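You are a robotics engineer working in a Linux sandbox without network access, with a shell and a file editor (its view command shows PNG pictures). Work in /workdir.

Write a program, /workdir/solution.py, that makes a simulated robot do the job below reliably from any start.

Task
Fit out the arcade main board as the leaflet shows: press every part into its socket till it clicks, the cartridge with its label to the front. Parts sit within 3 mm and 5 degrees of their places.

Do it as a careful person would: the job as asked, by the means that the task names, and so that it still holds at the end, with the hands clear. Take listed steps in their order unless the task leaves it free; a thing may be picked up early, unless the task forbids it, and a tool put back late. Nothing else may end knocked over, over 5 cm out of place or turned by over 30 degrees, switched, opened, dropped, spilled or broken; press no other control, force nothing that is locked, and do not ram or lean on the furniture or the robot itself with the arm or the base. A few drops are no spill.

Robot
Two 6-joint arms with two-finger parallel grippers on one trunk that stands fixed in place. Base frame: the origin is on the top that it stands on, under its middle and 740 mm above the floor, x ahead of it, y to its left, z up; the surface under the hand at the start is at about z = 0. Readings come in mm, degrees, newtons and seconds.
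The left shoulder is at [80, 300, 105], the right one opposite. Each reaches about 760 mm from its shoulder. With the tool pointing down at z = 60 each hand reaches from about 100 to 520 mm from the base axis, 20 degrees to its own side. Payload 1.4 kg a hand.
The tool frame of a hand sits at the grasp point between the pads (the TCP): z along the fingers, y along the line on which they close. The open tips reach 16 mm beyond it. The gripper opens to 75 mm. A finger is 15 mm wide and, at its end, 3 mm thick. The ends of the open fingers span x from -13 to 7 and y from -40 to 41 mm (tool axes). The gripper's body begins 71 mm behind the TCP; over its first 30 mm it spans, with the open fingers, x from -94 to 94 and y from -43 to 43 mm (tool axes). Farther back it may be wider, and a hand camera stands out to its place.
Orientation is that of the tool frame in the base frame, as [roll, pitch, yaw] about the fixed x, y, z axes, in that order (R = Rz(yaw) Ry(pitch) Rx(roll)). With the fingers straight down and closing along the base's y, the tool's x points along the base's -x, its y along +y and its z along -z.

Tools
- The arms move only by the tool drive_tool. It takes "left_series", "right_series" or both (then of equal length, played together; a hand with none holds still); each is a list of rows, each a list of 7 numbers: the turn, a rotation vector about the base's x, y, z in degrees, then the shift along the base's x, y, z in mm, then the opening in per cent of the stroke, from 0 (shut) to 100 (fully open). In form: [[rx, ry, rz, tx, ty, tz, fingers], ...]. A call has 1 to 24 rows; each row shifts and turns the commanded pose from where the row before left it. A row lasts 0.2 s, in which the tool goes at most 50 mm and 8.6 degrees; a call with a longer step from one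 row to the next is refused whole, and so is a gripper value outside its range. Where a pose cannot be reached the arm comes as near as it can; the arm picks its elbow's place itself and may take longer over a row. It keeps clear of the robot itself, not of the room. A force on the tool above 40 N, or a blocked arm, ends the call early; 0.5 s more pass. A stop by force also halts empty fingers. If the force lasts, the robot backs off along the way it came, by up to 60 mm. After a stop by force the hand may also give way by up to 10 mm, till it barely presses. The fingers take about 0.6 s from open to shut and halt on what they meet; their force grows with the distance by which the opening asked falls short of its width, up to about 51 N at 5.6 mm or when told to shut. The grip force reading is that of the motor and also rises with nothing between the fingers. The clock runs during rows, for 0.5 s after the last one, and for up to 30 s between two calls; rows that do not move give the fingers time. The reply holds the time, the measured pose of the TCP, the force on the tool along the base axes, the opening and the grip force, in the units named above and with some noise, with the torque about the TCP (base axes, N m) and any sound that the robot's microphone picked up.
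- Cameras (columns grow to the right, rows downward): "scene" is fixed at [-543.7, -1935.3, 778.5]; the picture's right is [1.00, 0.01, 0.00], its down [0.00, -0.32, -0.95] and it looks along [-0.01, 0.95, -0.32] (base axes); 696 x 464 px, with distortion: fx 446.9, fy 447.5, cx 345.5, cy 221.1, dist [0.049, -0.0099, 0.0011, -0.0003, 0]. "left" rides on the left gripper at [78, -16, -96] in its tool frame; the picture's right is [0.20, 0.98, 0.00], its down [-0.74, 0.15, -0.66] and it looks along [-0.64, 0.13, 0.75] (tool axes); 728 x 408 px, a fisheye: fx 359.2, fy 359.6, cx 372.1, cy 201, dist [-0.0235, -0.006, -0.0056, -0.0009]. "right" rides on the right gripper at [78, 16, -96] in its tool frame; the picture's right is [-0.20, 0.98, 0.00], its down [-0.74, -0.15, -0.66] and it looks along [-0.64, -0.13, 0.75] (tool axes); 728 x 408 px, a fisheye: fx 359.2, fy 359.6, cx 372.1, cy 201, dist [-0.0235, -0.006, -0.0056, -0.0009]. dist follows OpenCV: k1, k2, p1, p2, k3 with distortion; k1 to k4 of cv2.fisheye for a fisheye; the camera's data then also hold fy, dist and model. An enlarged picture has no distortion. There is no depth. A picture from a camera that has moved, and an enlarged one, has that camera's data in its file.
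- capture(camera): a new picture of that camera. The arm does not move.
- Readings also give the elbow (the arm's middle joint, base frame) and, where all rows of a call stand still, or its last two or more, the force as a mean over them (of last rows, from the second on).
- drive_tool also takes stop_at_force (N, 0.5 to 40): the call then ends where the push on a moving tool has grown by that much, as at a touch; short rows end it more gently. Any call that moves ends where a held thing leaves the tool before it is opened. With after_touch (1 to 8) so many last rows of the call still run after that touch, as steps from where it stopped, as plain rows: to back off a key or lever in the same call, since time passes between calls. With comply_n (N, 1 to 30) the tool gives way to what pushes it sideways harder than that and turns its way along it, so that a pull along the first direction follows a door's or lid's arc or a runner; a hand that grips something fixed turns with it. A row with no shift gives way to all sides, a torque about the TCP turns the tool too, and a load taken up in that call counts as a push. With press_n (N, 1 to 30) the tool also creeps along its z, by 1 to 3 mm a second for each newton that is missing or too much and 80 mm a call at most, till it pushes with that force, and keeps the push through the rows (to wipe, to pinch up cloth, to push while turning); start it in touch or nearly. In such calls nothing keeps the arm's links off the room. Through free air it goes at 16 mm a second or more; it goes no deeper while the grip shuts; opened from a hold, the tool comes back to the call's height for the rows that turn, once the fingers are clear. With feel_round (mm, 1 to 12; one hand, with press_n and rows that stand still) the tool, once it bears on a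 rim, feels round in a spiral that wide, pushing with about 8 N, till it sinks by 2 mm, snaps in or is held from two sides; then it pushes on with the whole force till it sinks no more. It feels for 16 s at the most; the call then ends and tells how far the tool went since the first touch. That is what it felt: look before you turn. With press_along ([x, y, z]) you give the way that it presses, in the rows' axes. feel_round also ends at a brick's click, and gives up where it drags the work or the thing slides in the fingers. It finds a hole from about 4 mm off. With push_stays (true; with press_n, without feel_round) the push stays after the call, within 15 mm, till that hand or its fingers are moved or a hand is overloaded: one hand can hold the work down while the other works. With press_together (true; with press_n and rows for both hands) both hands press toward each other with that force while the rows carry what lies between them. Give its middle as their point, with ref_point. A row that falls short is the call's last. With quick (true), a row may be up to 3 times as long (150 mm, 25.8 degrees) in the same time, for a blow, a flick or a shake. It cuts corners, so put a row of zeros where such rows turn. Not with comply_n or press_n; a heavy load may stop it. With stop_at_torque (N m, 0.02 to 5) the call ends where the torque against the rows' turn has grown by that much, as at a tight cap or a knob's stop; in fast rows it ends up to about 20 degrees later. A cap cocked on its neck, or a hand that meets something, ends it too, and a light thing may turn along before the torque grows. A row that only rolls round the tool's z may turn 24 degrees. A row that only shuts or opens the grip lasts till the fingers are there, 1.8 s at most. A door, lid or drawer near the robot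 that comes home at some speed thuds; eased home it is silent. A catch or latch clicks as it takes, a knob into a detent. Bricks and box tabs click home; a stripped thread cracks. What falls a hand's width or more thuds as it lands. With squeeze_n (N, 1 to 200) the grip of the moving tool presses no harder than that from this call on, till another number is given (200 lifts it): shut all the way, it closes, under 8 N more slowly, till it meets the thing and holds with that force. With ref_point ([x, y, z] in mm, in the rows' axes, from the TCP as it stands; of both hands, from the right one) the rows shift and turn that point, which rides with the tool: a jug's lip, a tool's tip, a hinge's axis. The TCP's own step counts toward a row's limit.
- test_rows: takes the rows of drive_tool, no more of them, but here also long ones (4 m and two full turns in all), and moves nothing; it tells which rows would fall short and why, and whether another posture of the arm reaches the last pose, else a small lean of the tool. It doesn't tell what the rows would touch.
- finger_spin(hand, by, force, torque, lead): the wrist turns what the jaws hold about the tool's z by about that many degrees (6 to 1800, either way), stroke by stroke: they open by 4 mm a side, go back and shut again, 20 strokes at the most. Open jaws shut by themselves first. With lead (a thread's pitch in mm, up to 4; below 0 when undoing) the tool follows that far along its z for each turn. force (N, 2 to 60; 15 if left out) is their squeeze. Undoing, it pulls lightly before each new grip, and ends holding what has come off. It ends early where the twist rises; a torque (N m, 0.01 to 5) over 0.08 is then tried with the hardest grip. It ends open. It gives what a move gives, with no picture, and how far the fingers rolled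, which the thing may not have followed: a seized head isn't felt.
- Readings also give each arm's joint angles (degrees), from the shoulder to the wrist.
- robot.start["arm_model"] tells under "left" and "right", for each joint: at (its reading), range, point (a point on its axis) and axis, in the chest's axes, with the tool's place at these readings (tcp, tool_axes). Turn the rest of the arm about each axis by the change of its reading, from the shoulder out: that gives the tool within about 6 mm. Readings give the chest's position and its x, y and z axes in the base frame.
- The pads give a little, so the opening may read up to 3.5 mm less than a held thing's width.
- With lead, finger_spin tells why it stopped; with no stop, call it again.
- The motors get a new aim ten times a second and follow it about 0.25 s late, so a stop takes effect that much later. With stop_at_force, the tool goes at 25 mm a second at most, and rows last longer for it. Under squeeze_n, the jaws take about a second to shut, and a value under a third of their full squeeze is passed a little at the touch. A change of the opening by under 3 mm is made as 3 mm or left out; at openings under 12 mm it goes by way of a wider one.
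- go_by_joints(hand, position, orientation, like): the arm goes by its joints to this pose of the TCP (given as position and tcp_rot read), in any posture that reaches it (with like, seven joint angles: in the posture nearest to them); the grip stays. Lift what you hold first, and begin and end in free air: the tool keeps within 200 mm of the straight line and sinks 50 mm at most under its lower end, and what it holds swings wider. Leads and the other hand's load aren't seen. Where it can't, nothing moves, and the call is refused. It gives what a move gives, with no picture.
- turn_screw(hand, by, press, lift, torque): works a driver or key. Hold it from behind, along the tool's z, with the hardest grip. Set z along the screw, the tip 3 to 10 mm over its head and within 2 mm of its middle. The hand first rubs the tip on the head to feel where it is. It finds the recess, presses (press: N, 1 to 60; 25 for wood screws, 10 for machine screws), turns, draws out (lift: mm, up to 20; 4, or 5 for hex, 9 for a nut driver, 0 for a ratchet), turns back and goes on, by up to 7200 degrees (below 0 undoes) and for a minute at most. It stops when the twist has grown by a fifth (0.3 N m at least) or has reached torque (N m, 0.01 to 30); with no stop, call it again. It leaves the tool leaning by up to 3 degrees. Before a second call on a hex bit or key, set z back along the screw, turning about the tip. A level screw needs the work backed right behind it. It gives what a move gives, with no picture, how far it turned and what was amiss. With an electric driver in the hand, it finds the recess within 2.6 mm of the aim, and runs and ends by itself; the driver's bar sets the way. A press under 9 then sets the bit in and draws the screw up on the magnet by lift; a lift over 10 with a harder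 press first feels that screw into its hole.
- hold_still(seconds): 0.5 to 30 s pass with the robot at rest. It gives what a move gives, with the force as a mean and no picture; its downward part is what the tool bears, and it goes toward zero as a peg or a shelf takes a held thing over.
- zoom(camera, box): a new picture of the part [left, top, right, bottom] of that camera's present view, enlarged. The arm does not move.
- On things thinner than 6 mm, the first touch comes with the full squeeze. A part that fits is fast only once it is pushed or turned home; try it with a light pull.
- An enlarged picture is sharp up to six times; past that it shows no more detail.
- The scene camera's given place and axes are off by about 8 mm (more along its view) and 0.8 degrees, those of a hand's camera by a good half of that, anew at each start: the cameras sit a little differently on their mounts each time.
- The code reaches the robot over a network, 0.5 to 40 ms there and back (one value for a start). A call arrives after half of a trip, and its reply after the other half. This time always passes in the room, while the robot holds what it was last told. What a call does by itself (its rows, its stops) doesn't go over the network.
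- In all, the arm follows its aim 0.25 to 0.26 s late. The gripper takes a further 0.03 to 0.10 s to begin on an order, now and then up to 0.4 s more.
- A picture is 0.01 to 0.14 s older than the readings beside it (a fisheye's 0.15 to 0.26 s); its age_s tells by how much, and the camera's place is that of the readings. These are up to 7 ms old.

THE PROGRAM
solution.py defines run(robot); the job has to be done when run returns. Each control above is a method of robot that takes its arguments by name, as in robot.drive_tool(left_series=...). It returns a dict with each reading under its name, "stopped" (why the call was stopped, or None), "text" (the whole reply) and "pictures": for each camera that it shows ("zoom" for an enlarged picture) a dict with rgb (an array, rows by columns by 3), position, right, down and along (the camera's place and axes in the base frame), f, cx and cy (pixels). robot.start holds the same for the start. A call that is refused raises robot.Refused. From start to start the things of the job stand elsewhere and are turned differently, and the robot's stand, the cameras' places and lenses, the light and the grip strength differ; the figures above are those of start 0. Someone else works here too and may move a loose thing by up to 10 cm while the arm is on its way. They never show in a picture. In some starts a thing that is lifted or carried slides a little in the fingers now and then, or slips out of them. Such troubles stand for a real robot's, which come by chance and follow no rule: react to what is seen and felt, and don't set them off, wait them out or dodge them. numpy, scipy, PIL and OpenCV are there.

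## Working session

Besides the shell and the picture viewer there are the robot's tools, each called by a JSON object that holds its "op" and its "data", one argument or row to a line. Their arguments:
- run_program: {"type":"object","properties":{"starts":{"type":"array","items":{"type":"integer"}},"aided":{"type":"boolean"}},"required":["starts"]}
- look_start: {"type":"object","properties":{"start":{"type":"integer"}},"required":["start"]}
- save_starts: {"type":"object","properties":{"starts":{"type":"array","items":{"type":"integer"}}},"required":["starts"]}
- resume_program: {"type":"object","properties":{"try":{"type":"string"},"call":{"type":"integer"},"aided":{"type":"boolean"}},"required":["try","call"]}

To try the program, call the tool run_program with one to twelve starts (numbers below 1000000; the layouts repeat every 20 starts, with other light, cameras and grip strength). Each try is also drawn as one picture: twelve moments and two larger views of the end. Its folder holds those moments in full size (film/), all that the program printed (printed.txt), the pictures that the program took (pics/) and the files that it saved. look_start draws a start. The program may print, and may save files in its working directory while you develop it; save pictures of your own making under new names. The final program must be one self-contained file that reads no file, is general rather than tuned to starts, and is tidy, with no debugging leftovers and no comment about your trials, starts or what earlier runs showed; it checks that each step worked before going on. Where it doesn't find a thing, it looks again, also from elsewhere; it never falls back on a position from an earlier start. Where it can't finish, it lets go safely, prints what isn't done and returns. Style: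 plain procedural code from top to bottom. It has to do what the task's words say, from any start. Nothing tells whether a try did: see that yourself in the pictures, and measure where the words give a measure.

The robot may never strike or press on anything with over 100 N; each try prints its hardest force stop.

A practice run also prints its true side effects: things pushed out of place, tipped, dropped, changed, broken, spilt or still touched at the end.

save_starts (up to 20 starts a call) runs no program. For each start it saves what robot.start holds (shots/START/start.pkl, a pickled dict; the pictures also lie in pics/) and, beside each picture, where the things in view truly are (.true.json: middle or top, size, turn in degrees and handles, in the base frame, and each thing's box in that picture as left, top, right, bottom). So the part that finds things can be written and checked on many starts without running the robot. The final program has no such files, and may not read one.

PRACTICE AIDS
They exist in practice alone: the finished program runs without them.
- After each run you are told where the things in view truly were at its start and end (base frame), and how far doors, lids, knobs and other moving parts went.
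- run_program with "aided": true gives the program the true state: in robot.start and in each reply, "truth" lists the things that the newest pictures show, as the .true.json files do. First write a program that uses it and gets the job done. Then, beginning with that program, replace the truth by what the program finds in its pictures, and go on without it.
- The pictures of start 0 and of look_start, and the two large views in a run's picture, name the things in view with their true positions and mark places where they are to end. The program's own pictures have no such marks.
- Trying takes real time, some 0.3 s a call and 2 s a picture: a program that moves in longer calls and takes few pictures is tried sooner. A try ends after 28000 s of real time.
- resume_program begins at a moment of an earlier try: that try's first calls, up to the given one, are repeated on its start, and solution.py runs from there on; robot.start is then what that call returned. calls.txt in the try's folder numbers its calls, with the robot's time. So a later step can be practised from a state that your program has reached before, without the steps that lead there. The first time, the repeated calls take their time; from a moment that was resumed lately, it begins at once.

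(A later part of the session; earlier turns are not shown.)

```bash
cd /workdir; cat src/p2_board.py src/p3_tray.py
```

```text
# ---------------------------------------------------------------------------------------------
# Pictures

def given_mount(hand, picture):
    """The camera's pose in the tool's frame, as the robot tells it."""
    u, _, v = np.linalg.svd(np.array([picture["right"], picture["down"], picture["along"]]).T)
    mount = shift(78, -16 * SIDE[hand], -96)
    mount[:3, :3] = reading(hand)[:3, :3].T @ u @ v
    return mount


def with_pose(hand, picture):
    """Adds to a picture the camera's pose as read and as it truly is."""
    picture = dict(picture, hand=hand, read=reading(hand) @ state["mount"][hand],
                   stance=posture(hand, reading(hand)), tool=tool(hand), width=grip_width(hand))
    picture["camera"] = camera_pose(picture, state["errors"][hand])
    return picture


def camera_pose(picture, errors):
    return arm_error(picture["hand"], picture["stance"], errors) @ picture["read"] @ nudge(errors[15:])


def lens_mount(hand):
    """The camera's true pose in the tool's frame."""
    return state["mount"][hand] @ nudge(state["errors"][hand][15:])


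def through_fisheye(lens, rays):
    angle = np.arctan2(np.hypot(rays[..., 0], rays[..., 1]), rays[..., 2])
    bent = angle * (1 + sum(k * angle ** (2 * i + 2) for i, k in enumerate(lens["dist"])))
    scale = bent / np.maximum(np.hypot(rays[..., 0], rays[..., 1]), 1e-9)
    return rays[..., :2] * scale[..., None] * (lens["f"], lens["fy"]) + (lens["cx"], lens["cy"])


def pixels(picture, points):
    """Where points, given in the camera's frame, show in a picture."""
    if picture.get("model") == "fisheye":
        return through_fisheye(picture, points)
    depth = np.maximum(points[..., 2:], 1e-3)
    return points[..., :2] / depth * picture["f"] + (picture["cx"], picture["cy"])


def on_plane(picture, spots, height, camera=None):
    """The points at a height that show at these spots of an enlarged picture."""
    camera = picture["camera"] if camera is None else camera
    rays = np.c_[(spots - (picture["cx"], picture["cy"])) / picture["f"], np.ones(len(spots))]
    rays = rays @ camera[:3, :3].T
    return camera[:3, 3] + rays * ((height - camera[2, 3]) / np.minimum(rays[:, 2], -1e-3))[:, None]


def sample(image, spots):
    return cv2.remap(image, spots[..., 0].astype(np.float32), spots[..., 1].astype(np.float32),
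                     cv2.INTER_LINEAR, borderMode=cv2.BORDER_REPLICATE)


def wide_picture(hand):
    return with_pose(hand, state["robot"].capture(camera=hand)["pictures"][hand])


def zoom(hand, right, down, half):
    """An enlarged picture round a direction; all three are tangents of angles off the axis."""
    lens = state["robot"].start["pictures"][hand]
    height, width = lens["rgb"].shape[:2]
    down = max(down, -0.52)
    ends = through_fisheye(lens, np.array([[right - half, down, 1], [right + half, down, 1]]))
    row = float(np.clip(ends[:, 1].mean(), 10, height - 11))
    left = float(np.clip(ends[0, 0], 0, width - 61))
    box = [left, row - 10, float(np.clip(ends[1, 0], left + 60, width - 1)), row + 10]
    reply = state["robot"].zoom(camera=hand, box=[int(round(value)) for value in box])
    return with_pose(hand, reply["pictures"]["zoom"])


def zoom_on(hand, points, least=0.17, most=0.8):
    """An enlarged picture that shows these points."""
    seen = place(inverse(tool(hand) @ lens_mount(hand)), points)
    tangents = np.clip(seen[:, :2] / np.maximum(seen[:, 2:], 10), -1.3, 1.3)
    low, high = tangents.min(0), tangents.max(0)
    half = max((high - low).max() / 2, -0.52 - low[1])
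    return zoom(hand, *(low + high) / 2, np.clip(half, least, most))


# ---------------------------------------------------------------------------------------------
# Finding the board by its vias

def find_vias(picture):
    """Middles of the small yellow dots on blue, in pixels."""
    rgb = picture["rgb"].astype(np.float32)
    size = len(rgb)
    middle = on_plane(picture, np.array([[size / 2, size / 2]]), PCB_TOP)[0]
    radius = np.clip(0.75 * picture["f"] / place(inverse(picture["camera"]), middle)[2], 1.2, 12)
    light = cv2.GaussianBlur(rgb.mean(2), (0, 0), 8) + 15
    yellow = cv2.GaussianBlur(0.7 * rgb[..., 0] + 0.3 * rgb[..., 1] - rgb[..., 2], (0, 0), 0.5 * radius)
    half = int(2.2 * radius) + 2
    ground = cv2.morphologyEx(yellow, cv2.MORPH_OPEN,
                              cv2.getStructuringElement(cv2.MORPH_ELLIPSE, (2 * half + 1,) * 2))
    dots = (yellow - ground) / light
    peaks = (dots == cv2.dilate(dots, np.ones((half + 1 | 1,) * 2))) & (dots > 0.3)
    peaks &= (ground < -0.2 * light) & (yellow > 0.15 * ground)
    half += 1
    rows, columns = np.mgrid[-half:half + 1, -half:half + 1]
    found = []
    for v, u in zip(*np.nonzero(peaks)):
        if min(u, v) < half or max(u, v) >= size - half:
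            continue
        patch = dots[v - half:v + half + 1, u - half:u + half + 1] / dots[v, u]
        labels = cv2.connectedComponents((patch > 0.4).astype(np.uint8))[1]
        dot = labels == labels[half, half]
        if dot[1:-1, 1:-1].sum() == dot.sum():
            weight = np.clip(patch - 0.4, 0, 0.3) * dot
            found.append((u + (weight * columns).sum() / weight.sum(),
                          v + (weight * rows).sum() / weight.sum()))
    return np.array(found).reshape(-1, 2)


def guess_board_poses(points):
    """Level poses of the board that bring many vias near these points, the best first."""
    seen, known = points[:, 0] + 1j * points[:, 1], VIAS[:, 0] + 1j * VIAS[:, 1]
    a, b = np.nonzero(~np.eye(len(known), dtype=bool))
    pairs = [(i, j) for i, j in itertools.combinations(range(len(seen)), 2)
             if 20 < abs(seen[i] - seen[j]) < 70]
    tree, guesses = cKDTree(VIAS), []
    for i, j in pairs[::len(pairs) // 25 + 1]:
        factor = (known[b] - known[a]) / (seen[j] - seen[i])
        fits = np.abs(np.abs(factor) - 1) < 0.14
        mapped = known[a][fits, None] + factor[fits, None] * (seen - seen[i])
        miss, nearest = tree.query(np.dstack([mapped.real, mapped.imag]))
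        allowed = 0.8 + 0.04 * np.abs(seen - (seen[i] + seen[j]) / 2)
        score = np.clip(1 - (miss / allowed) ** 2, 0, 1).sum(1)
        for k in np.argsort(-score)[:1]:
            guesses.append((score[k], miss[k] < allowed, nearest[k], -np.angle(factor[fits][k], deg=True)))
    for _, hit, nearest, yaw in sorted(guesses, key=lambda guess: -guess[0])[:4]:
        pose = turn(2, yaw)
        pose[:2, 3] = (points[hit] - place(pose, np.c_[VIAS[nearest[hit]], np.zeros(hit.sum())]))[:, :2].mean(0)
        yield shift(0, 0, PCB_TOP) @ pose, hit, nearest


def fit_board(picture, spots, pose, hit, nearest, trust):
    """Fits the board's pose to matched vias and takes in further ones; gives pose and count."""
    view, tree = inverse(picture["camera"]), cKDTree(VIAS)
    for allowed in (3.0, 1.5, 0.8, 0.4, 0.4):
        if hit.sum() < 4:
            return pose, 0
        vias = np.c_[VIAS[nearest[hit]], np.zeros(hit.sum())]

        def misfit(step):
            trial = pose @ nudge(step)
            off = pixels(picture, place(view @ trial, vias)) - spots[hit]
            return np.r_[off.ravel(), trust * trial[2, :2] * 57.3, trust * 0.2 * (trial[2, 3] - PCB_TOP)]

        pose = pose @ nudge(least_squares(misfit, np.zeros(6), loss="soft_l1", f_scale=allowed / 2).x)
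        miss, nearest = tree.query(on_plane(picture, spots, 0, inverse(pose) @ picture["camera"])[:, :2])
        hit = miss < allowed
    return pose, len(set(nearest[hit]))


def see_board(picture):
    """The board's pose as this picture shows it, or None; counts the vias in picture["vias"]."""
    spots = find_vias(picture)
    picture["vias"] = 0
    if len(spots) < 4:
        return None
    points = on_plane(picture, spots, PCB_TOP)
    trust = 0.5 if state["calibrated"][picture["hand"]] else 0.02
    if state["board"] is not None:
        miss, nearest = cKDTree(VIAS).query(place(inverse(state["board"]), points)[:, :2])
        pose, count = fit_board(picture, spots, state["board"], miss < 3.5, nearest, trust)
        if count >= max(5, 0.4 * len(spots)) or count >= 9:
            picture["vias"] = count
            return pose
    for guess in guess_board_poses(points):
        pose, count = fit_board(picture, spots, *guess, trust)
        if count >= max(7, 0.3 * len(spots)):
            picture["vias"] = count
            return pose
    return None


def levelled(pose, height):
    return level(pose[0, 3], pose[1, 3], height, heading(pose))


def blue_patch(picture):
    """Middle of the largest blue patch on the bench, or None."""
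    grid = np.stack(np.meshgrid(np.arange(60, 560, 3.0), np.arange(-400, 400, 3.0), [PCB_TOP]), -1)[:, :, 0]
    spots = pixels(picture, place(inverse(picture["camera"]), grid))
    height, width = picture["rgb"].shape[:2]
    rgb = sample(picture["rgb"], spots).astype(float)
    blue = (rgb[..., 2] > 1.5 * rgb[..., 0] + 10) & (rgb[..., 2] > 1.15 * rgb[..., 1])
    blue &= (spots > 0).all(2) & (spots < (width, height)).all(2)
    blue = cv2.morphologyEx(blue.astype(np.uint8), cv2.MORPH_CLOSE, np.ones((5, 5)))
    count, labels, stats, _ = cv2.connectedComponentsWithStats(blue)
    if count < 2 or stats[1:, 4].max() < 900:
        return None
    return grid[labels == 1 + stats[1:, 4].argmax()].mean(0)


# ---------------------------------------------------------------------------------------------
# Learning the errors of the arms

def note_view(picture, board):
    """Keeps a sight of the board for fit_arms(); a new spell begins where the board has moved."""
    if state["board"] is not None and np.linalg.norm((board - state["board"])[:2, 3]) > 18:
        state["spell"] += 1
    state["board"] = levelled(board, PCB_TOP)
    state["views"].append(dict(hand=picture["hand"], stance=picture["stance"], read=picture["read"],
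                               board=inverse(picture["camera"]) @ board, spell=state["spell"]))


def fit_arms():
    """Finds the errors that make the board lie level and still in all views."""
    views, hands, size = state["views"], list(SIDE), len(ERROR_MEAN)
    remembered = {}

    def boards(hand, errors):
        key = hand, errors.tobytes()
        if key not in remembered:
            remembered[key] = {i: camera_pose(view, errors) @ view["board"]
                               for i, view in enumerate(views) if view["hand"] == hand}
        return remembered[key]

    def misfit(both):
        errors = dict(zip(hands, both.reshape(2, size)))
        seen = {**boards("left", errors["left"]), **boards("right", errors["right"])}
        terms = [(errors[hand] - ERROR_MEAN) / ERROR_SPREAD for hand in hands]
        for i, view in enumerate(views):
            terms.append(np.r_[seen[i][2, :2] * 57.3 / 0.07, (seen[i][2, 3] - PCB_TOP) / 0.3])
            if i and views[i - 1]["spell"] == view["spell"]:
                drift = np.r_[(seen[i] - seen[i - 1])[:2, 3] / 0.5,
                              wrap(heading(seen[i]) - heading(seen[i - 1])) / 0.15]
                terms.append(drift / (1 + (drift @ drift) / state["doubt"] ** 2) ** 0.4)
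        for hand, tips in state["tips"].items():
            sight = place(inverse(state["mount"][hand] @ nudge(errors[hand][15:])), fingertips(hand))
            terms.append((sight[:, :2] / sight[:, 2:] - tips).ravel() / 0.002)
        return np.concatenate(terms)

    both = np.r_[state["errors"]["left"], state["errors"]["right"]]
    for state["doubt"] in (40.0, 6.0):
        both = least_squares(misfit, both, x_scale=np.tile(ERROR_SPREAD, 2), max_nfev=6).x
    state["errors"] = dict(zip(hands, both.reshape(2, size)))
    state["board"] = levelled(camera_pose(views[-1], state["errors"][views[-1]["hand"]]) @ views[-1]["board"], PCB_TOP)
    return misfit(both)


def fingertips(hand):
    """The corners of the open fingers that stand out farthest in the hand's pictures."""
    return [(5.0, y - 1.2 * SIDE[hand], 15.6) for y in (-38.7, 38.7)]


def find_fingertips(hand, pictures):
    """Directions of the open fingertips, which alone stay dark while the background changes."""
    picture = pictures[0]
    brightest = cv2.GaussianBlur(np.max([each["rgb"].max(2) for each in pictures], 0).astype(np.float32), (0, 0), 1)
    tips = []
    for u, v in pixels(picture, place(inverse(lens_mount(hand)), fingertips(hand))).astype(int):
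        half = int(0.11 * picture["f"])
        patch = brightest[v - half:v + half, u - half:u + half]
        dark, bright = np.percentile(patch[-half // 2:], 5), np.percentile(patch[:half], 40)
        _, labels, stats, _ = cv2.connectedComponentsWithStats((patch < 0.6 * dark + 0.4 * bright).astype(np.uint8))
        touching = [k for k in set(labels[-1]) if k]
        if not touching or bright < dark + 25:
            return None
        rows, columns = np.nonzero(labels == max(touching, key=lambda k: stats[k, 4]))
        end = rows < rows.min() + 0.005 * picture["f"]
        if rows.min() == 0:
            return None
        tips.append((u - half + columns[end].mean(), v - half + rows.min() - 0.5))
    return (np.array(tips) - (picture["cx"], picture["cy"])) / picture["f"]


# ---------------------------------------------------------------------------------------------
# Finding the trays

def from_above(picture, height, xs, ys):
    """The picture laid out on a level grid, and where it shows that grid at all."""
    grid = np.stack(np.meshgrid(xs, ys, [height], indexing="ij"), -1)[:, :, 0]
    seen = place(inverse(picture["camera"]), grid)
    spots = pixels(picture, seen)
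    rows, columns = picture["rgb"].shape[:2]
    shown = (spots > 2).all(2) & (spots < (columns - 3, rows - 3)).all(2) & (seen[..., 2] > 20)
    return grid, sample(picture["rgb"], spots).astype(np.float32), shown


def see_tray(hand, pictures):
    """The level pose of the grey rectangle on a hand's side, or None."""
    xs, ys = np.arange(30.0, 630, 1.5), np.arange(-300.0, 300, 1.5) + 290 * SIDE[hand]
    slopes = []
    for picture in pictures:
        grid, rgb, shown = from_above(picture, 8.0, xs, ys)
        if state["board"] is not None:
            shown &= (np.abs(place(inverse(state["board"]), grid)[..., :2]) > (131, 91)).any(2)
        light = np.log(cv2.GaussianBlur(rgb.mean(2), (0, 0), 0.7) + 10)
        shown = cv2.erode(shown.astype(np.uint8), np.ones((5, 5)))
        slopes.append(np.dstack(np.gradient(light)) * shown[..., None])
    best, middle = (0.0, None), (len(xs) - 1) / 2
    long, short = (np.round((TRAY_HALF[::-1] - 1.5) / 1.5)).astype(int)
    for yaw in np.arange(-90.0, 90, 1.5):
        warp = cv2.getRotationMatrix2D((middle, middle), -yaw, 1)
        turned = np.array([cv2.warpAffine(slope @ turn(2, yaw)[:2, :2].astype(np.float32), warp, slope.shape[:2])
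                           for slope in slopes])
        edges = np.tanh((np.abs(turned) - 1.5 * np.abs(turned[..., ::-1])).clip(0).max(0) / 0.05)
        ends = cv2.blur(cv2.GaussianBlur(edges[..., 0], (0, 0), 1.5), (2 * short, 1))
        sides = cv2.blur(cv2.GaussianBlur(edges[..., 1], (0, 0), 1.5), (1, 2 * long))
        score = sum(np.sqrt(np.roll(lines, sign * half, axis).clip(0)) for sign in (1, -1)
                    for lines, half, axis in ((ends, long, 0), (sides, short, 1))) / 4
        at = np.unravel_index(score.argmax(), score.shape)
        if score[at] > best[0]:
            offset = turn(2, yaw)[:2, :2] @ (np.array(at) - middle) * 1.5
            best = score[at], level(xs.mean() + offset[0], ys.mean() + offset[1], 0, yaw - 90)
    say("tray", best[0].round(2), best[1][:2, 3].round(1), round(heading(best[1])))  #D
    return best[1] if best[0] > 0.76 else None
```

```bash
cd /workdir; cat src/p4_parts.py src/p5_look.py
```

```text
# ---------------------------------------------------------------------------------------------
# Convex solids, each a list of planes (outward normal and offset)

def box(pose, half, low, top):
    normals = np.vstack([pose[:3, :3].T, -pose[:3, :3].T])
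    return np.c_[normals, -normals @ pose[:3, 3] - (half[0], half[1], top, half[0], half[1], -low)]


def part_solid(kind, pose):
    model = KINDS[kind]
    return box(pose, np.maximum(model["half"], 2), 0, model["top"])


def part_corners(kind):
    x, y = KINDS[kind]["half"]
    return np.array(list(itertools.product((-x, x), (-y, y), (0, KINDS[kind]["top"]))), float)


def seat(name):
    """The pose of the seated part in the board's frame."""
    return shift(*SOCKETS[name][1:4])


def board_solids(filled):
    """The board, its sockets and the parts in the filled ones, in the board's frame."""
    solids = [box(np.eye(4), BOARD_HALF, -PCB_TOP, 0)]
    for name, (kind, x, y, floor, mouth) in SOCKETS.items():
        outside = (7, 7) if kind == "knob" else np.add(KINDS[kind]["foot"], 2.9)
        solids.append(box(shift(x, y, 0), outside, 0, floor if kind == "knob" else mouth))
        if name in filled:
            solids.append(part_solid(kind, seat(name)))
    return solids + [box(shift(x, y, 0), (4, 4), 0, 9) for x, y in ((-27, 38), (64, 30), (68, -35))]


def carried(pose, solids):
    return [planes @ inverse(pose) for planes in solids]


def hand_points(width):
    """Points all over the fingers and under the gripper's body, in the tool's frame."""
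    points = []
    for z in (16, 13, 10, 6, 2, -2, -7, -12, -18, -24, -31, -39, -47, -55):
        back, thick = (np.interp(-z, -FINGER[:, 0], FINGER[:, i]) for i in (1, 2))
        ys = width / 2 + np.linspace(0, thick, int(thick / 4) + 2)
        points += [(x, side * y, z) for x in (back, 5.7) for y in ys for side in (1, -1)]
        points += [(x, side * y, z) for x in np.arange(back, 5.7, 3.0 if z > -10 else 6.0)
                   for y in ys[[0, -1]] for side in (1, -1)]
    points += [(x, y, -71) for x in np.linspace(-94, 94, 25) for y in np.linspace(-43, 43, 9)]
    return np.array(points + [(110, y, -96) for y in (-40, 0, 40)], float)


def clearance(points, solids):
    """About how far the nearest of the points is from the solids."""
    return min(((points @ planes[:, :3].T + planes[:, 3]).max(1).min() for planes in solids), default=99.0)


def finger_solids(pose, width):
    solids = []
    for side in (1, -1):
        for lower, upper in ((0, 3), (2, 5)):
            corners = [(x, side * (width / 2 + y), z) for z, back, thick in FINGER[lower:upper]
                       for x in (back, 5.7) for y in (0, thick)]
            solids.append(np.unique(ConvexHull(place(pose, corners)).equations.round(5), axis=0))
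    return solids


def hidden(eye, points, solids, margin):
    """Tells for each point whether one of the solids stands between it and the eye."""
    behind = np.zeros(len(points), bool)
    for planes in solids:
        rate = (points - eye) @ planes[:, :3].T
        meets = -(planes[:, :3] @ eye + planes[:, 3] - margin) / np.where(rate == 0, 1e-9, rate)
        enters, leaves = np.where(rate < 0, meets, 0).max(1), np.where(rate < 0, 1, meets).min(1)
        behind |= enters < np.minimum(leaves, 1)
    return behind


# ---------------------------------------------------------------------------------------------
# Matching the outline of a part to pictures

def colour_mask(picture, hue):
    """How much each pixel, from 0 to 1, looks like a part of this hue."""
    maps = picture.setdefault("maps", {})
    if hue in maps:
        return maps[hue]
    if "hsv" not in maps:
        rgb = cv2.GaussianBlur(picture["rgb"].astype(np.float32), (0, 0), 0.9)
        few = rgb[::7, ::7].reshape(-1, 3) + 1
        grey = few[(few.max(1) < 1.45 * few.min(1)) & (few.min(1) > 45)]
        cast = np.median(grey / grey.mean(1, keepdims=True), 0) if len(grey) > 300 else 1
        maps["hsv"] = cv2.cvtColor((rgb / cast).astype(np.float32), cv2.COLOR_RGB2HSV)
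    tone, saturation, value = np.moveaxis(maps["hsv"], 2, 0)
    plain = np.clip((0.33 - saturation) / 0.1, 0, 1)
    scale = picture["f"] / np.clip(picture["camera"][2, 3] - 15, 110, 260)
    if hue == "striped":
        disc = cv2.getStructuringElement(cv2.MORPH_ELLIPSE, (int(3.5 * scale) | 1,) * 2)
        lines = cv2.morphologyEx(np.log(value + 15), cv2.MORPH_TOPHAT, disc) * plain
        disc = cv2.getStructuringElement(cv2.MORPH_ELLIPSE, (int(7.5 * scale) | 1,) * 2)
        mask = np.clip((cv2.morphologyEx(lines, cv2.MORPH_CLOSE, disc) - 0.1) / 0.15, 0, 1)
    elif hue in ("white", "dark"):
        small = cv2.resize(np.clip(value, 0, 255).astype(np.uint8), None, fx=0.125, fy=0.125)
        ground = cv2.resize(cv2.medianBlur(small, int(7 * scale) | 1), value.shape[::-1])
        ratio = (value + 5) / (ground + 5.0)
        mask = plain * np.clip((ratio - 1.08) / 0.2 if hue == "white" else (0.97 - ratio) / 0.15, 0, 1)
    else:
        inside = (hue[1] - hue[0]) / 2 - np.abs(wrap(tone - np.mean(hue)))
        mask = (np.clip(inside / 4 + 0.5, 0, 1) * np.clip((saturation - 0.24) / 0.14, 0, 1)
                * np.clip((value * saturation - 8) / 10, 0, 1))
    maps[hue] = mask.astype(np.float32)
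    return maps[hue]


def edge_maps(picture, hue, blur):
    """At a blur in pixels: the edges by direction, and the colour mask with its slopes."""
    maps = picture.setdefault("maps", {})
    blur = 1.4 ** max(round(np.log(blur) / np.log(1.4)), 0)
    gain = 2.5 * blur / 8
    if blur not in maps:
        light = cv2.GaussianBlur(np.sqrt(picture["rgb"].astype(np.float32) + 10), (0, 0), blur)
        du, dv = cv2.Sobel(light, -1, 1, 0) * gain, cv2.Sobel(light, -1, 0, 1) * gain
        tensor = np.dstack([(du * du).sum(2), (du * dv).sum(2), (dv * dv).sum(2)])
        near = cv2.dilate(np.sqrt(tensor[..., 0] + tensor[..., 2]), np.ones((int(3 * blur) | 1,) * 2))
        maps[blur] = tensor / (cv2.GaussianBlur(near, (0, 0), blur)[..., None] + 0.7) ** 2
    if (hue, blur) not in maps:
        mask = cv2.GaussianBlur(colour_mask(picture, hue), (0, 0), blur)
        maps[hue, blur] = np.dstack([cv2.Sobel(mask, -1, 1, 0) * gain, cv2.Sobel(mask, -1, 0, 1) * gain, mask])
    return maps[blur], maps[hue, blur]


def body_edges(kind, spacing):
    """Points along a part's edges, the edges' directions and the normals of their two faces."""
    model, up = KINDS[kind], np.array([0, 0, 1.0])
    x, y = np.array(model["half"]) - model["edge"]
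    low, top = model["low"] + model["edge"], model["top"] - model["edge"]
    ring = np.array([(x, y, 0), (-x, y, 0), (-x, -y, 0), (x, -y, 0)], float)
    if kind == "knob":
        ring = np.array([turn(2, angle)[:3, 0] * x for angle in range(0, 360, 15)])
    if kind == "heat sink":
        low = top - 0.3
    sides = np.cross(np.roll(ring, -1, 0) - ring, up)
    sides /= np.linalg.norm(sides, axis=1, keepdims=True)
    lines = []
    upper, lower = ring + top * up, ring - model.get("taper", 0) * np.sign(ring) + low * up
    for i, side in enumerate(sides):
        j = (i + 1) % len(sides)
        lines += [(upper[i], upper[j], side, up), (lower[i], lower[j], side, -up),
                  (lower[i], upper[i], side, sides[i - 1])]
    if kind == "heat sink":
        lines += [(np.array([at, -y, top]), np.array([at, y, top]), up, up)
                  for fin in np.linspace(-19.4, 19.4, 9) for at in (fin - 0.6, fin + 0.6)]
    rows = []
    for a, b, first, second in lines:
        length = np.linalg.norm(b - a)
        count = round(length / spacing / (4 if first is second else 1) + 0.35)
        rows += [(a + (b - a) * (i + 0.5) / count, (b - a) / length, first, second) for i in range(count)]
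    return np.moveaxis(np.array(rows), 1, 0)


def outline(picture, kind, pose, lowest=0.0, solids=(), spacing=2.0):
    """The edge points of a part that a picture shows, with their outward normals in the picture.

    rim marks those where the part's colour ends; share tells how much of all is in sight.
    """
    edges, maps = state.setdefault("edges", {}), picture.setdefault("maps", {})
    if (kind, spacing) not in edges:
        edges[kind, spacing] = body_edges(kind, spacing)
    if "fingers" not in maps:
        maps["fingers"] = finger_solids(picture["tool"], picture["width"])
    points, along, first, second = edges[kind, spacing]
    view, eye = inverse(picture["camera"]) @ pose, picture["camera"][:3, 3]
    rays = inverse(view)[:3, 3] - points
    faces = np.array([(rays * first).sum(1) > 0, (rays * second).sum(1) > 0])
    rim, bend = faces.sum(0) == 1, (first * second).sum(1)
    out = np.cross(along, rays)
    out *= (np.where((out * (first + second)).sum(1) > 0, 1, -1) / np.linalg.norm(out, axis=1))[:, None]
    points = points + KINDS[kind]["edge"] * np.where(rim[:, None], out, (first + second) / 2 ** 0.5)
    facing = (rim | faces.all(0) & ((bend < 0.5) | (bend == 1))) & (points[:, 2] >= lowest - 0.01)
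    if kind == "knob":
        brow = faces.all(0) & (second[:, 2] > 0)
        out[brow] *= np.sign(out[brow, 2:])
        rim = brow | rim & (faces[0] | (second[:, 2] == 0))
    points, along, out, rim = points[facing], along[facing], out[facing], rim[facing]
    spots = pixels(picture, place(view, points))
    run = pixels(picture, place(view, points + 0.1 * along)) - spots
    lengths = np.linalg.norm(run, axis=1) + 1e-9
    normals = run[:, ::-1] * (1, -1) / lengths[:, None]
    normals *= np.sign(((pixels(picture, place(view, points + 0.1 * out)) - spots) * normals).sum(1))[:, None]
    shown = (spots > 4).all(1) & (spots < np.array(picture["rgb"].shape[1::-1]) - 5).all(1)
    shown &= ~hidden(eye, place(pose, points), [*maps["fingers"], *solids], 0.7)
    return dict(points=points[shown], normals=normals[shown], rim=rim[shown],
                lengths=lengths[shown], share=lengths[shown].sum() / lengths.sum())


def likeness(picture, kind, drawn, poses, blur):
    """How well, up to 1, an outline matches the picture at each of these poses; blur is in mm."""
    points, normals, rim, lengths = (drawn[key] for key in ("points", "normals", "rim", "lengths"))
    if rim.sum() < 3:
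        return np.zeros(len(poses))
    views = inverse(picture["camera"]) @ poses
    seen = points @ views[:, :3, :3].transpose(0, 2, 1) + views[:, None, :3, 3]
    hue = KINDS[kind]["hue"]
    edges, colour = edge_maps(picture, hue, blur * picture["f"] / max(seen[..., 2].mean(), 50))
    spots = pixels(picture, seen)
    u, v = normals.T
    sharp = np.sqrt((sample(edges, spots) * np.c_[u * u, 2 * u * v, v * v]).sum(2).clip(0))
    colour = sample(colour, spots)
    step = -(colour[:, rim, :2] * normals[rim]).sum(2) @ lengths[rim] / lengths[rim].sum()
    share = 0.5 if blur > 0.4 else 0.3
    weights = np.where(rim, 1.0, 0.6) * lengths
    return (1 - share) * sharp @ weights / weights.sum() + share * step


def motions(steps):
    """Many small poses at once, as nudge() gives one."""
    poses = np.tile(np.eye(4), (len(steps), 1, 1))
    poses[:, :3, :3] = Rotation.from_rotvec(steps[:, :3], degrees=True).as_matrix()
    poses[:, :3, 3] = steps[:, 3:]
    return poses


def fit_part(pictures, kind, pose, frame, spread, blurs, stiff=0.004, lowest=0.0, solids=()):
    """Improves a part's pose; gives it with its likeness.

    The pose may turn and shift along the axes of the frame by about the six spreads.
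    """
    random, spread = np.random.default_rng(0), np.asarray(spread, float)
    mean, scatter, inner = np.zeros(6), np.eye(6), inverse(frame) @ pose
    for blur in blurs:
        best = frame @ nudge(mean * spread) @ inner
        drawn = [outline(picture, kind, best, lowest, solids, 1.0 if blur < 0.5 else 2.0) for picture in pictures]
        shares = np.array([each["share"] for each in drawn]) + 1e-6
        for _ in range(4):
            tries = np.vstack([mean, mean + random.standard_normal((250, 6)) @ np.linalg.cholesky(scatter).T])
            poses = frame @ motions(tries * spread) @ inner
            match = shares @ [likeness(picture, kind, each, poses, blur)
                              for picture, each in zip(pictures, drawn)] / shares.sum()
            elite = tries[np.argsort(stiff * (tries ** 2).sum(1) - match)[:20]]
            mean = elite.mean(0)
            scatter = 0.2 * scatter + 1.1 * np.cov(elite.T) + 1e-6 * np.eye(6)
        scatter = 1.5 * scatter + np.diag(np.minimum(0.3 * blur / (spread + 1e-9), 0.3) ** 2)
    return frame @ nudge(mean * spread) @ inner, match.max()


def about_middle(kind, pose):
    """The level frame at the middle of a part's body."""
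    model = KINDS[kind]
    return level(*place(pose, (0, 0, (model["low"] + model["top"]) / 2)), heading(pose))


def search_parts(pictures, kind, tiles, floor, rests=(np.eye(4),)):
    """Poses at which a part of this kind may stand on these tiles, the likeliest first."""
    model, found = KINDS[kind], []
    offsets = np.array(list(itertools.product(np.arange(-7, 8, 2.0), repeat=2)))
    slides = motions(np.c_[np.zeros((len(offsets), 3)), offsets, np.zeros(len(offsets))])
    lowest = 6 if "card" in kind and len(rests) == 1 else 0
    for rest in rests:
        poses = [level(x, y, floor, 0) @ rest for x, y in tiles]
        tops = np.array([place(pose, (0, 0, model["top"] - 4)) for pose in poses])
        shade = [sample(cv2.dilate(edge_maps(picture, model["hue"], 4)[1][..., 2], np.ones((15, 15))),
                        pixels(picture, place(inverse(picture["camera"]), tops))[None])[0] for picture in pictures]
        upright = rest[2, 2] > 0.9
        yaws = [0] if kind == "knob" and abs(rest[2, 2]) > 0.9 else range(
            0, 180 if upright else 360, 6 if model["half"][0] > 15 else 12)
        for tile in np.nonzero(np.sort(shade, 0)[-2:].mean(0) > (0.3 if kind != "knob" else 0.1))[0]:
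            best = 0, None
            for yaw in yaws:
                pose = level(*tiles[tile], floor, yaw) @ rest
                drawn = [outline(picture, kind, pose, lowest, spacing=4.0) for picture in pictures]
                shares = np.array([each["share"] for each in drawn])
                match = shares @ [likeness(picture, kind, each, slides @ pose, 1.3)
                                  for picture, each in zip(pictures, drawn)] / (0.3 + shares.sum())
                if match.max() > best[0]:
                    best = match.max(), slides[match.argmax()] @ pose
            if best[0] > 0.2:
                found.append(best)
    fits = []
    for _, pose in sorted(found, key=lambda each: -each[0]):
        if len(fits) < 5 and all(np.linalg.norm((pose - other)[:3, 3]) > 9 for other, _ in fits):
            fits.append(fit_part(pictures, kind, pose, about_middle(kind, pose), (1, 1, 4, 1, 1, 1),
                                 (1.0, 0.6), lowest=lowest))
    return sorted(fits, key=lambda each: -each[1])


def tray_tiles(tray):
    return [place(tray, (x, y, 0))[:2] for x in np.linspace(-75, 75, 11) for y in np.linspace(-90, 90, 13)]


# ---------------------------------------------------------------------------------------------
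# Looking round

def view_pose(hand, target, height, roll=0.0, side=0.0, ahead=-0.3):
    """A reachable pose from which the camera looks at a point from a tool height, or None."""
    for lean in range(0, 41, 5):
        pose = facing(hand, *target[:2], height, roll, lean, side)
        for _ in range(3):
            camera = pose @ lens_mount(hand)
            ray = camera[:3, :3] @ (0, ahead, 1)
            hit = camera[:3, 3] + ray * (target[2] - camera[2, 3]) / ray[2]
            pose = facing(hand, *(pose[:2, 3] + target[:2] - hit[:2]), height, roll, lean, side)
        if reach(hand, pose) > 4 and clearance(place(pose, hand_points(STROKE)), [TRUNK]) > 15:
            return pose
    return None


def use(hand):
    """Gets the other hand out of the way."""
    if state["busy"] not in (None, hand):
        park(state["busy"])
    state["busy"] = hand


def find_board(hand):
    """Looks for the board from afar, then for its vias; tells whether it was found."""
    use(hand)
    for x, y, z in ((250, 220, 155), (300, 110, 140), (330, 300, 140), (220, 40, 130)):
        fly(hand, eased(hand, facing(hand, x, y * SIDE[hand], z, 0, 3)), None if state["held"][hand] else STROKE)
        middle = blue_patch(wide_picture(hand))
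        pose = None if middle is None else view_pose(hand, middle, 130)
        if pose is not None:
            fly(hand, pose)
            picture = zoom(hand, 0, -0.25, 0.55)
            board = see_board(picture)
            if board is not None:
                note_view(picture, board)
                if not state["calibrated"][hand]:
                    fit_arms()
                return True
    return False


def calibrate(hand):
    """Looks at the board from several sides and learns the arm's errors from it."""
    use(hand)
    pictures = []
    for height, roll, side, dx, dy in VIEWS:
        aim = state["board"][:3, 3] + (dx, dy * SIDE[hand], 0)
        pose = view_pose(hand, aim, height, roll * SIDE[hand], side)
        if pose is not None and fly(hand, pose, STROKE):
            pictures.append(zoom(hand, 0, -0.25, 0.55))
            board = see_board(pictures[-1])
            if board is not None:
                note_view(pictures[-1], board)
            elif not find_board(hand):
                return
    fit_arms()
    if hand not in state["tips"] and len(pictures) > 2:
        tips = find_fingertips(hand, pictures)
        if tips is not None:
            state["tips"][hand] = tips
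            fit_arms()
    state["calibrated"][hand] = True
    say(hand, "vias", [p["vias"] for p in pictures], "tips", hand in state["tips"], "rms", fit_arms()[42:].std().round(2))  #D


def find_tray(hand):
    use(hand)
    pictures = []
    for x, y in ((250, 290), (330, 220), (300, 380), (240, 160), (210, 400), (380, 300)):
        fly(hand, eased(hand, facing(hand, x, y * SIDE[hand], 160)), STROKE)
        pictures.append(zoom(hand, 0, -0.4, 0.8))
        tray = see_tray(hand, pictures) if len(pictures) > 1 else None
        if tray is not None:
            state["trays"][hand] = tray
            return True
    return False


def front_first(pictures, kind, pose):
    """The pose, turned half round if the part's front mark is on its other side."""
    model, darkness, weights = KINDS[kind], np.zeros(2), np.zeros(2)
    ways = [pose, pose @ turn(2, 180)]
    for picture, way in itertools.product(pictures, (0, 1)):
        eye = picture["camera"][:3, 3]
        points = place(ways[way], [(x, -model["half"][1], z) for x, z in model["mark"]])
        slant = (points.mean(0) - eye) @ ways[way][:3, 1] / np.linalg.norm(points.mean(0) - eye)
        spots = pixels(picture, place(inverse(picture["camera"]), points))
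        shown = ~hidden(eye, points, finger_solids(picture["tool"], picture["width"]), 1.0)
        shown &= (spots > 0).all(1) & (spots < len(picture["rgb"])).all(1)
        if slant > 0.1 and shown.any():
            dark = 1 - sample(colour_mask(picture, model["hue"]), spots[None, shown]).mean()
            darkness[way] += slant * shown.mean() * (dark - 0.3)
            weights[way] += slant * shown.mean()
    say("   front", kind, (darkness / (weights + 1e-9)).round(2), weights.round(2))  #D
    return ways[int(darkness[1] > darkness[0])]


def survey(hand):
    """Finds the parts in a hand's tray and lists them in state["parts"]."""
    use(hand)
    tray, pictures = state["trays"][hand], []
    for roll in (0, 75, -75):
        pose = view_pose(hand, tray[:3, 3] + (0, 0, 15), 130, roll, 0, -0.45)
        if pose is not None and fly(hand, pose, STROKE):
            pictures.append(zoom(hand, 0, -0.4, 0.62))
            keep(pictures[-1], "tray")  #D
    found = []
    for kind in TRAY_KINDS[hand]:
        wanted = sum(socket[0] == kind and name not in state["filled"] for name, socket in SOCKETS.items())
        fits = search_parts(pictures, kind, tray_tiles(tray), TRAY_FLOOR) if wanted else []
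        for pose, match in fits[:wanted]:
            if match > ENOUGH.get(kind, 0.48):
                if "mark" in KINDS[kind]:
                    pose = front_first(pictures, kind, pose)
                elif pose[:3, 0] @ tray[:3, 0] < 0:
                    pose = pose @ turn(2, 180)
                found.append(dict(kind=kind, pose=pose, hand=hand))
        say("  found", kind, [(f[0][:3, 3].round().tolist(), round(heading(f[0])), round(f[1], 2)) for f in fits[:wanted]])  #D
    skews = np.array([wrap(2 * (heading(part["pose"]) - heading(tray))) / 2 for part in found])
    nested = np.array([abs(skew) < 4.5 and part["kind"] != "knob" for part, skew in zip(found, skews)], bool)
    for part, skew, in_nest in zip(found, skews, nested):
        if part["pose"][2, 2] > 0.996:
            say("   ", part["kind"], "z %.1f skew %.1f" % (part["pose"][2, 3], skew))  #D
            part["pose"] = levelled(part["pose"], TRAY_FLOOR) @ turn(2, np.median(skews[nested]) - skew if in_nest else 0)
    state["parts"] = [part for part in state["parts"] if part["hand"] != hand] + found


ENOUGH = {"knob": 0.34, "dongle": 0.4}
TRUNK = box(np.eye(4), (50, 50), 0, 600)
VIEWS = ((125, 70, 8, -30, 30), (95, 30, -10, 40, 40), (95, -30, 0, -50, 0),
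         (120, -80, 8, 0, -30), (95, -60, -8, 20, 40), (100, 0, 8, -20, -40))
```

```bash
cd /workdir; cat src/p6_plan.py src/p9_run.py src/dev_tail.py src/resume.py src/build.sh
```

```text
# ---------------------------------------------------------------------------------------------
# Choosing grasps

def thickness(kind, quarter):
    return max(2 * KINDS[kind]["half"][1 - quarter % 2], 4)


def grasp(kind, quarter, lean):
    """The tool's pose in the part's frame: turned by quarters, leaned about the pads."""
    pads = shift(0, 0, KINDS[kind]["tips"] + 6) @ turn(2, 90 * quarter) @ turn(1, lean)
    return pads @ shift(0, 0, TIP - 6) @ DOWN


def reach_cost(hand, pose):
    """What speaks against working at this pose: ends of the joints, the trunk near by."""
    spare = min(reach(hand, pose), reach(hand, shift(0, 0, 22) @ pose) + 1)
    near = min(np.hypot(*place(pose, point)[:2]) for point in ((-94, 0, -71), (0, 0, 0), (110, 0, -96)))
    return 1000.0 if spare < 3 or near < 75 else 0.3 * max(14 - spare, 0) ** 2 + 0.5 * max(105 - near, 0)


def room_cost(gap):
    return 1000.0 if gap < 0.7 else 3 * max(4 - gap, 0) ** 2


def socket_grasps(name, hand, filled):
    """The grasps that leave room at a socket, as (cost, quarter, lean)."""
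    kind, solids, options = SOCKETS[name][0], board_solids(filled), []
    vias = np.c_[VIAS, np.zeros(len(VIAS))]
    for quarter, lean in itertools.product((0, 2) if "card" in kind else range(4), (0, -10, 10, -20, 20, -30, 30)):
        pose, width = seat(name) @ grasp(kind, quarter, lean), thickness(kind, quarter)
        cost = room_cost(clearance(place(pose, hand_points(max(width + 7, 13))), solids))
        if cost < 1000:
            pose = shift(0, 0, SOCKETS[name][4]) @ pose
            camera = pose @ lens_mount(hand)
            seen = place(inverse(camera), vias)
            shown = (np.abs(seen[:, :2] / seen[:, 2:] - (0, -0.1)) < 0.7).all(1) & (seen[:, 2] < 210)
            shown &= ~hidden(camera[:3, 3], vias, finger_solids(pose, width) + solids[1:], -0.1)
            cost += 0.8 * abs(lean) + 2 * max(11 - shown.sum(), 0)
            cost += 0 if quarter % 2 == 0 or kind in ("knob", "heat sink") else 10 if width < 30 else 30
            options.append((cost, quarter, lean))
    return options


def pick_options(part):
    """The grasps that leave room where a part stands: {(quarter, lean): (cost, pose, opening)}.

    The pose is the part's, turned about where it looks the same all round.
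    """
    kind, hand, options = part["kind"], part["hand"], {}
    solids = [part_solid(other["kind"], other["pose"]) for other in state["parts"] if other is not part]
    solids += carried(state["board"], board_solids(state["filled"]))
    solids.append(box(levelled(part["pose"], 0), (99, 99), -9, part["pose"][2, 3] + 1))
    turns = range(0, 360, 30) if kind == "knob" else (0,) if "mark" in KINDS[kind] else (0, 180)
    for quarter, lean, angle in itertools.product(range(4), (0, -10, 10, -20, 20, -30, 30), turns):
        pose = part["pose"] @ turn(2, angle)
        at = pose @ grasp(kind, quarter, lean)
        cost = reach_cost(hand, at) + (0 if angle == 0 or kind == "knob" else 25)
        for room in (11, 7):
            opening = min(max(thickness(kind, quarter) + room, 13), STROKE)
            if cost + (11 - room) < options.get((quarter, lean), [1000])[0]:
                total = cost + 11 - room + room_cost(clearance(place(at, hand_points(opening)), solids))
                if total < options.get((quarter, lean), [1000])[0]:
                    options[quarter, lean] = total, pose, opening
    return options


def best_plan(name, board, filled):
    """The cheapest way to bring a fitting part to a socket with the board at this pose."""
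    kind, best = SOCKETS[name][0], dict(cost=1000.0)
    for part in state["parts"]:
        if part["kind"] != kind:
            continue
        hand, key = part["hand"], (name, part["hand"], tuple(filled))
        if key not in state["grasps"]:
            state["grasps"][key] = sorted(socket_grasps(name, hand, filled))
        if "options" not in part:
            part["options"] = pick_options(part)
        for cost, quarter, lean in state["grasps"][key]:
            more, pose, opening = part["options"].get((quarter, lean), (1000, None, 0))
            if cost + more < best["cost"]:
                grip = grasp(kind, quarter, lean)
                cost += more + reach_cost(hand, board @ seat(name) @ grip)
                if cost < best["cost"]:
                    best = dict(cost=cost, part=part, pose=pose, grip=grip, opening=opening,
                                width=thickness(kind, quarter), quarter=quarter, lean=lean)
    return best


# ---------------------------------------------------------------------------------------------
# Sliding the board to where the arms reach its sockets

def board_room(board):
    """How far the board at this pose stays from the trays, the loose parts and the robot."""
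    rim = [(x, y, -10) for x in np.linspace(-128, 128, 17) for y in np.linspace(-88, 88, 12)]
    solids = [box(tray, TRAY_HALF, 0, 20) for tray in state["trays"].values()]
    solids += [TRUNK] + [box(shift(60, 300 * side, 0), (40, 102), 0, 20) for side in SIDE.values()]
    solids += [box(levelled(part["pose"], 0), (15, 15), 0, 20) for part in state["parts"]]
    return clearance(place(board, rim), solids)


def free_way(board, goal):
    """Tells whether the board can slide straight to a goal without coming nearer to things."""
    room = board_room(board)
    return all(board_room(moved(board, share * difference(goal, board))) > min(12, room - 1 + 6 * share)
               for share in (1.0, 0.75, 0.5, 0.25))


def better_place(names):
    """A pose of the board that suits these sockets, above all the first, better; or None."""
    board = state["board"]

    def cost(pose):
        plans = [best_plan(name, pose, state["filled"] + names[:i])["cost"] for i, name in enumerate(names)]
        same = [(SOCKETS[name][0] in TRAY_KINDS["left"]) == (SOCKETS[names[0]][0] in TRAY_KINDS["left"])
                for name in names]
        return plans[0] + sum(min(each, 150 if near else 60) for each, near in zip(plans[1:], same[1:]))

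    best = cost(board) - 40, None
    for x, y in itertools.product(range(210, 331, 20), range(-140, 141, 20)):
        goal = level(x, y, PCB_TOP, heading(board))
        if free_way(board, goal):
            total = cost(goal) + 0.05 * np.linalg.norm((goal - board)[:2, 3])
            if total < best[0]:
                best = total, goal
    return best[1]


def board_grip(goal):
    """The hand and the pose, in the board's frame, to slide the board by the CPU's frame."""
    board, best = state["board"], (1000.0, None, None)
    way = (goal - board)[:3, 3] / np.linalg.norm((goal - board)[:3, 3])
    solids = board_solids(state["filled"])[2:]
    for hand, quarter, lean in itertools.product(SIDE, range(4), range(-30, 31, 10)):
        height = 0.6 + 5.6 * abs(np.sin(np.radians(lean)))
        grip = shift(*SOCKETS["CPU"][1:3], height) @ turn(2, 90 * quarter) @ turn(1, lean) @ shift(0, 0, TIP) @ DOWN
        poses = [board @ grip, moved(board, difference(goal, board) / 2) @ grip, goal @ grip]
        cost = abs(lean) + 15 * abs(way @ poses[0][:3, 1]) + max(reach_cost(hand, pose) for pose in poses)
        if cost < best[0]:
            spare = min(joints(hand, strained(hand, reading_for(hand, pose), pose[:3, 3], 13 * way))[1]
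                        for pose in poses)
            cost += 0.5 * max(4 - spare, 0) ** 2 + room_cost(clearance(place(grip, hand_points(54)), solids))
            if cost < best[0]:
                best = cost, hand, grip
    say("   board grip", round(best[0]), best[1])  #D
    return best[1:]


def look_at_board(hand):
    """Finds the board's pose anew from where the hand is; gives it as seen, or None."""
    picture = zoom(hand, 0, -0.15, 0.7)
    board = see_board(picture)
    keep(picture, "board", board=board)  #D
    if board is not None:
        state["board"] = levelled(board, PCB_TOP)
    return board


def slide_board(goal):
    """Takes the board by the CPU's frame and slides it; tells whether it got there."""
    hand, grip = board_grip(goal)
    if hand is None:
        return False
    use(hand)
    start = state["board"]
    fly(hand, eased(hand, shift(0, 0, 32) @ start @ grip), 54)
    for height in (8, 8, 0):
        board = look_at_board(hand)
        if board is None or np.linalg.norm((board - start)[:2, 3]) > 15:
            return False
        (settle if height else glide)(hand, shift(0, 0, height) @ board @ grip)
    down, held = np.array([0, 0, -2.0]), command_for(hand, board @ grip)
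    drive(hand, [strained(hand, held, held[:3, 3], down)], 5)
    set_opening(hand, 0)
    start, pull, twist, share = tool(hand), np.zeros(3), 0.0, 0.0
    way = np.r_[(goal @ grip - start)[:2, 3], 0]
    length = np.linalg.norm(way)
    for _ in range(int(length / 12) + 9):
        lag = np.r_[(start - tool(hand))[:2, 3], 0] + share * way
        if abs(grip_width(hand) - 45) > 4 or share == 1 and lag @ way < 4 * length:
            break
        pull = pull + 0.15 * lag if share else 6 * way / length
        pull *= min(1, 20 / np.linalg.norm(pull))
        twist = float(np.clip(twist + 0.03 * difference(start, tool(hand))[2], -0.3, 0.3))
        share = min(share + (14 if np.linalg.norm(lag) < 12 else 4) / length, 1)
        command = command_for(hand, shift(*share * way) @ start)
        if not drive(hand, [strained(hand, command, place(command, (0, 0, TIP)), pull + down, twist)], 7):
            break
    say("    slide %.2f" % share, lag.round(1), pull.round(1), round(twist, 2), difference(start, tool(hand)).round(1), grip_width(hand))  #D
    glide(hand, moved(tool(hand), np.r_[difference(start, tool(hand))[:2], 0, 0, 0, 0]), 10)
    set_opening(hand, 54)
    state["board"] = shift(*(tool(hand) - start)[:2, 3], 0) @ state["board"]
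    state["slid"] = state["slid"] + (tool(hand) - start)[:2, 3]
    state["spell"] += 1
    glide(hand, eased(hand, shift(0, 0, 45) @ tool(hand)))
    return look_at_board(hand) is not None and np.linalg.norm((state["board"] - goal)[:2, 3]) < 15


# ---------------------------------------------------------------------------------------------
# The job

def get_bearings():
    """Finds board, trays and parts; tells whether all that the work needs is known."""
    park("right")
    for hand in (*SIDE, *SIDE):
        if not state["calibrated"][hand] and find_board(hand):
            calibrate(hand)
    if not all(state["calibrated"].values()):
        return False
    for hand in reversed(SIDE):
        if not find_tray(hand):
            return False
        survey(hand)
    return True


def plan_for(name, look_ahead):
    """A plan for a socket, after sliding the board if that is needed or worth it; or None."""
    for attempt in range(3):
        for part in state["parts"]:
            part.pop("options", None)
        plan = best_plan(name, state["board"], state["filled"])
        if plan["cost"] < 1000 and (attempt or not look_ahead):
            break
        goal = better_place(list(SOCKETS)[list(SOCKETS).index(name):])
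        if goal is None:
            break
        before = state["board"]  #D
        if not slide_board(goal):
            find_board(state["busy"])
        say("SLIDE", before[:2, 3].round(), goal[:2, 3], state["board"][:2, 3].round(), round(heading(state["board"])))  #D
    say(name, {k: float(v) for k, v in plan.items() if k in ("cost", "quarter", "lean", "opening")}, "call", len(state["robot"].log))  #D
    return plan if plan["cost"] < 1000 else None


def fit_socket(name):
    """Gets a part into a socket, in several attempts if need be."""
    kind = SOCKETS[name][0]
    hand = "left" if kind in TRAY_KINDS["left"] else "right"
    for attempt in range(4):
        plan = plan_for(name, kind == TRAY_KINDS[hand][0] and attempt == 0)
        if plan and pick(plan) and insert(name, hand):
            state["filled"].append(name)
            let_go(hand)
            if DEBUG > 1: keep(close_look(hand, kind, state["board"] @ seat(name), 25), "after", name=name)  #D
            return
        say("  FAILED", name); print("FAILED", name, "plan", bool(plan), "held", bool(state["held"][hand]), "call", len(state["robot"].log))  #D
        if state["held"][hand]:
            put_back(hand)
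        find_tray(hand)
        survey(hand)


def return_board():
    """Slides the board back by as much as the robot has slid it."""
    for _ in range(3):
        goals = [shift(*-share * state["slid"], 0) @ state["board"] for share in (1.0, 0.9, 0.8, 0.7, 0.6)]
        goals = [goal for goal in goals if free_way(state["board"], goal)]
        if np.linalg.norm(state["slid"]) < 25 or not goals:
            return
        if not slide_board(goals[0]):
            find_board(state["busy"])
        say("RETURN", goals[0][:2, 3].round(), state["board"][:2, 3].round(), round(heading(state["board"])), state["slid"].round())  #D


def run(robot):
    state.clear()
    state.update(robot=robot, reply=robot.start, board=None, slid=np.zeros(2), views=[], spell=0, tips={},
                 trays={}, parts=[], filled=[], grasps={}, busy=None, clicked=False)
    for key, value in dict(opening=STROKE, errors=ERROR_MEAN, calibrated=False, held=None, slack=np.zeros(6)).items():
        state[key] = dict.fromkeys(SIDE, value)
    state["command"] = {hand: reading(hand) for hand in SIDE}
    state["mount"] = {hand: given_mount(hand, robot.start["pictures"][hand]) for hand in SIDE}
    if get_bearings():
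        for name in SOCKETS:
            fit_socket(name)
        return_board()
    park(state["busy"])
    missing = [f"{kind} in {name}" for name, (kind, *_) in SOCKETS.items() if name not in state["filled"]]
    print("Not done: " + ", ".join(missing) if missing else "All parts have clicked home.")


import pickle, traceback
DEBUG = 1
KEPT, TALLY, SAID = [], [], []
def say(*a): SAID.append(' '.join(map(str, a)))
def keep(picture, tag, **more):
    KEPT.append(dict({k: v for k, v in picture.items() if k not in ('rgb', 'maps')}, tag=tag, n=COUNT[0], **more))
    say('      [%d]' % (len(KEPT) - 1), tag)
COUNT = [0]
class Recorder:
    def __init__(s, robot): s.robot = robot; s.start = robot.start; s.log = []; s.Refused = robot.Refused; s.states = {}
    def __getattr__(s, name):
        def call(**kw):
            r = getattr(s.robot, name)(**kw)
            slim = dict(r); slim['pictures'] = {c: {k: v for k, v in p.items() if k != 'rgb'} for c, p in r.get('pictures', {}).items()}
            COUNT[0] += len(slim['pictures'])
            s.log.append((name, kw, slim)); return r
        return call
main = globals().get('test', run)
def snapshot():
    return pickle.dumps({k: v for k, v in state.items() if k not in ('robot', 'reply', 'edges')})
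_fit_socket = fit_socket
def fit_socket(name):
    state['robot'].states[name] = len(state['robot'].log), snapshot()
    _fit_socket(name)
def run(robot):
    np.set_printoptions(suppress=True, linewidth=200)
    rec = Recorder(robot); KEPT.clear(); TALLY.clear(); SAID.clear(); COUNT[0] = 0
    try: main(rec)
    finally:
        print('pecks', ' '.join('%s:%d/%d%s' % (n, a, f, '' if c else '-') for n, a, f, c in TALLY if a or not c), '| slips', sum('SLIP' in l for l in SAID), 'stops', sum('DRIVE' in l for l in SAID), 'calls', len(rec.log), 'pics', COUNT[0])
        open('debug.txt', 'w').write('\n'.join(SAID) + '\n')
        start = dict(robot.start); start['pictures'] = {c: {k: v for k, v in p.items() if k != 'rgb'} for c, p in start.get('pictures', {}).items()}
        pickle.dump(dict(start=start, log=rec.log, kept=KEPT, states=rec.states, state={k: v for k, v in state.items() if k not in ('robot', 'reply')}), open('log.pkl', 'wb'))
# resume.py RUN NAME [test.py]: builds a solution.py that goes on from before that socket
import sys,pickle,base64,zlib,subprocess
L=pickle.load(open(f'/workdir/runs/{sys.argv[1]}/log.pkl','rb'))
call,snap=L['states'][sys.argv[2]]
lens={h:{k:v for k,v in L['start']['pictures'][h].items() if k in ('f','fy','cx','cy','dist','model')} for h in ('left','right')}
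last=[{k:v for k,v in r.items() if k!='pictures'} for n,kw,r in L['log'][:call] if 'left_position' in r][-1]
blob=base64.b64encode(zlib.compress(pickle.dumps((snap,lens,last))))
open('/tmp/r.py','w').write(f'''

def restore(robot):
    import base64, zlib
    snap, lens, last = pickle.loads(zlib.decompress(base64.b64decode({blob!r})))
    state.clear(); state.update(pickle.loads(snap))
    state.update(robot=robot, reply=last)
    robot.start = dict(last, pictures={{h: dict(p, rgb=np.zeros((408, 728, 3), np.uint8)) for h, p in lens.items()}})
FIRST = {sys.argv[2]!r}
def test(robot):
    restore(robot)
    names = list(SOCKETS)[list(SOCKETS).index(FIRST):]
    for name in names[:HOWMANY]: fit_socket(name)
HOWMANY = 1
''')
subprocess.run(['./build.sh','/tmp/r.py',*sys.argv[3:]],check=True)
subprocess.run(['python3','-c','import solution as S\nclass R: pass\nS.restore(R())'],cwd='/workdir',check=True)
print('resume at call',call)
#!/bin/sh
cd /workdir/src; cat p[0-9]_*.py "$@" dev_tail.py > ../solution.py; python3 -m py_compile ../solution.py
```

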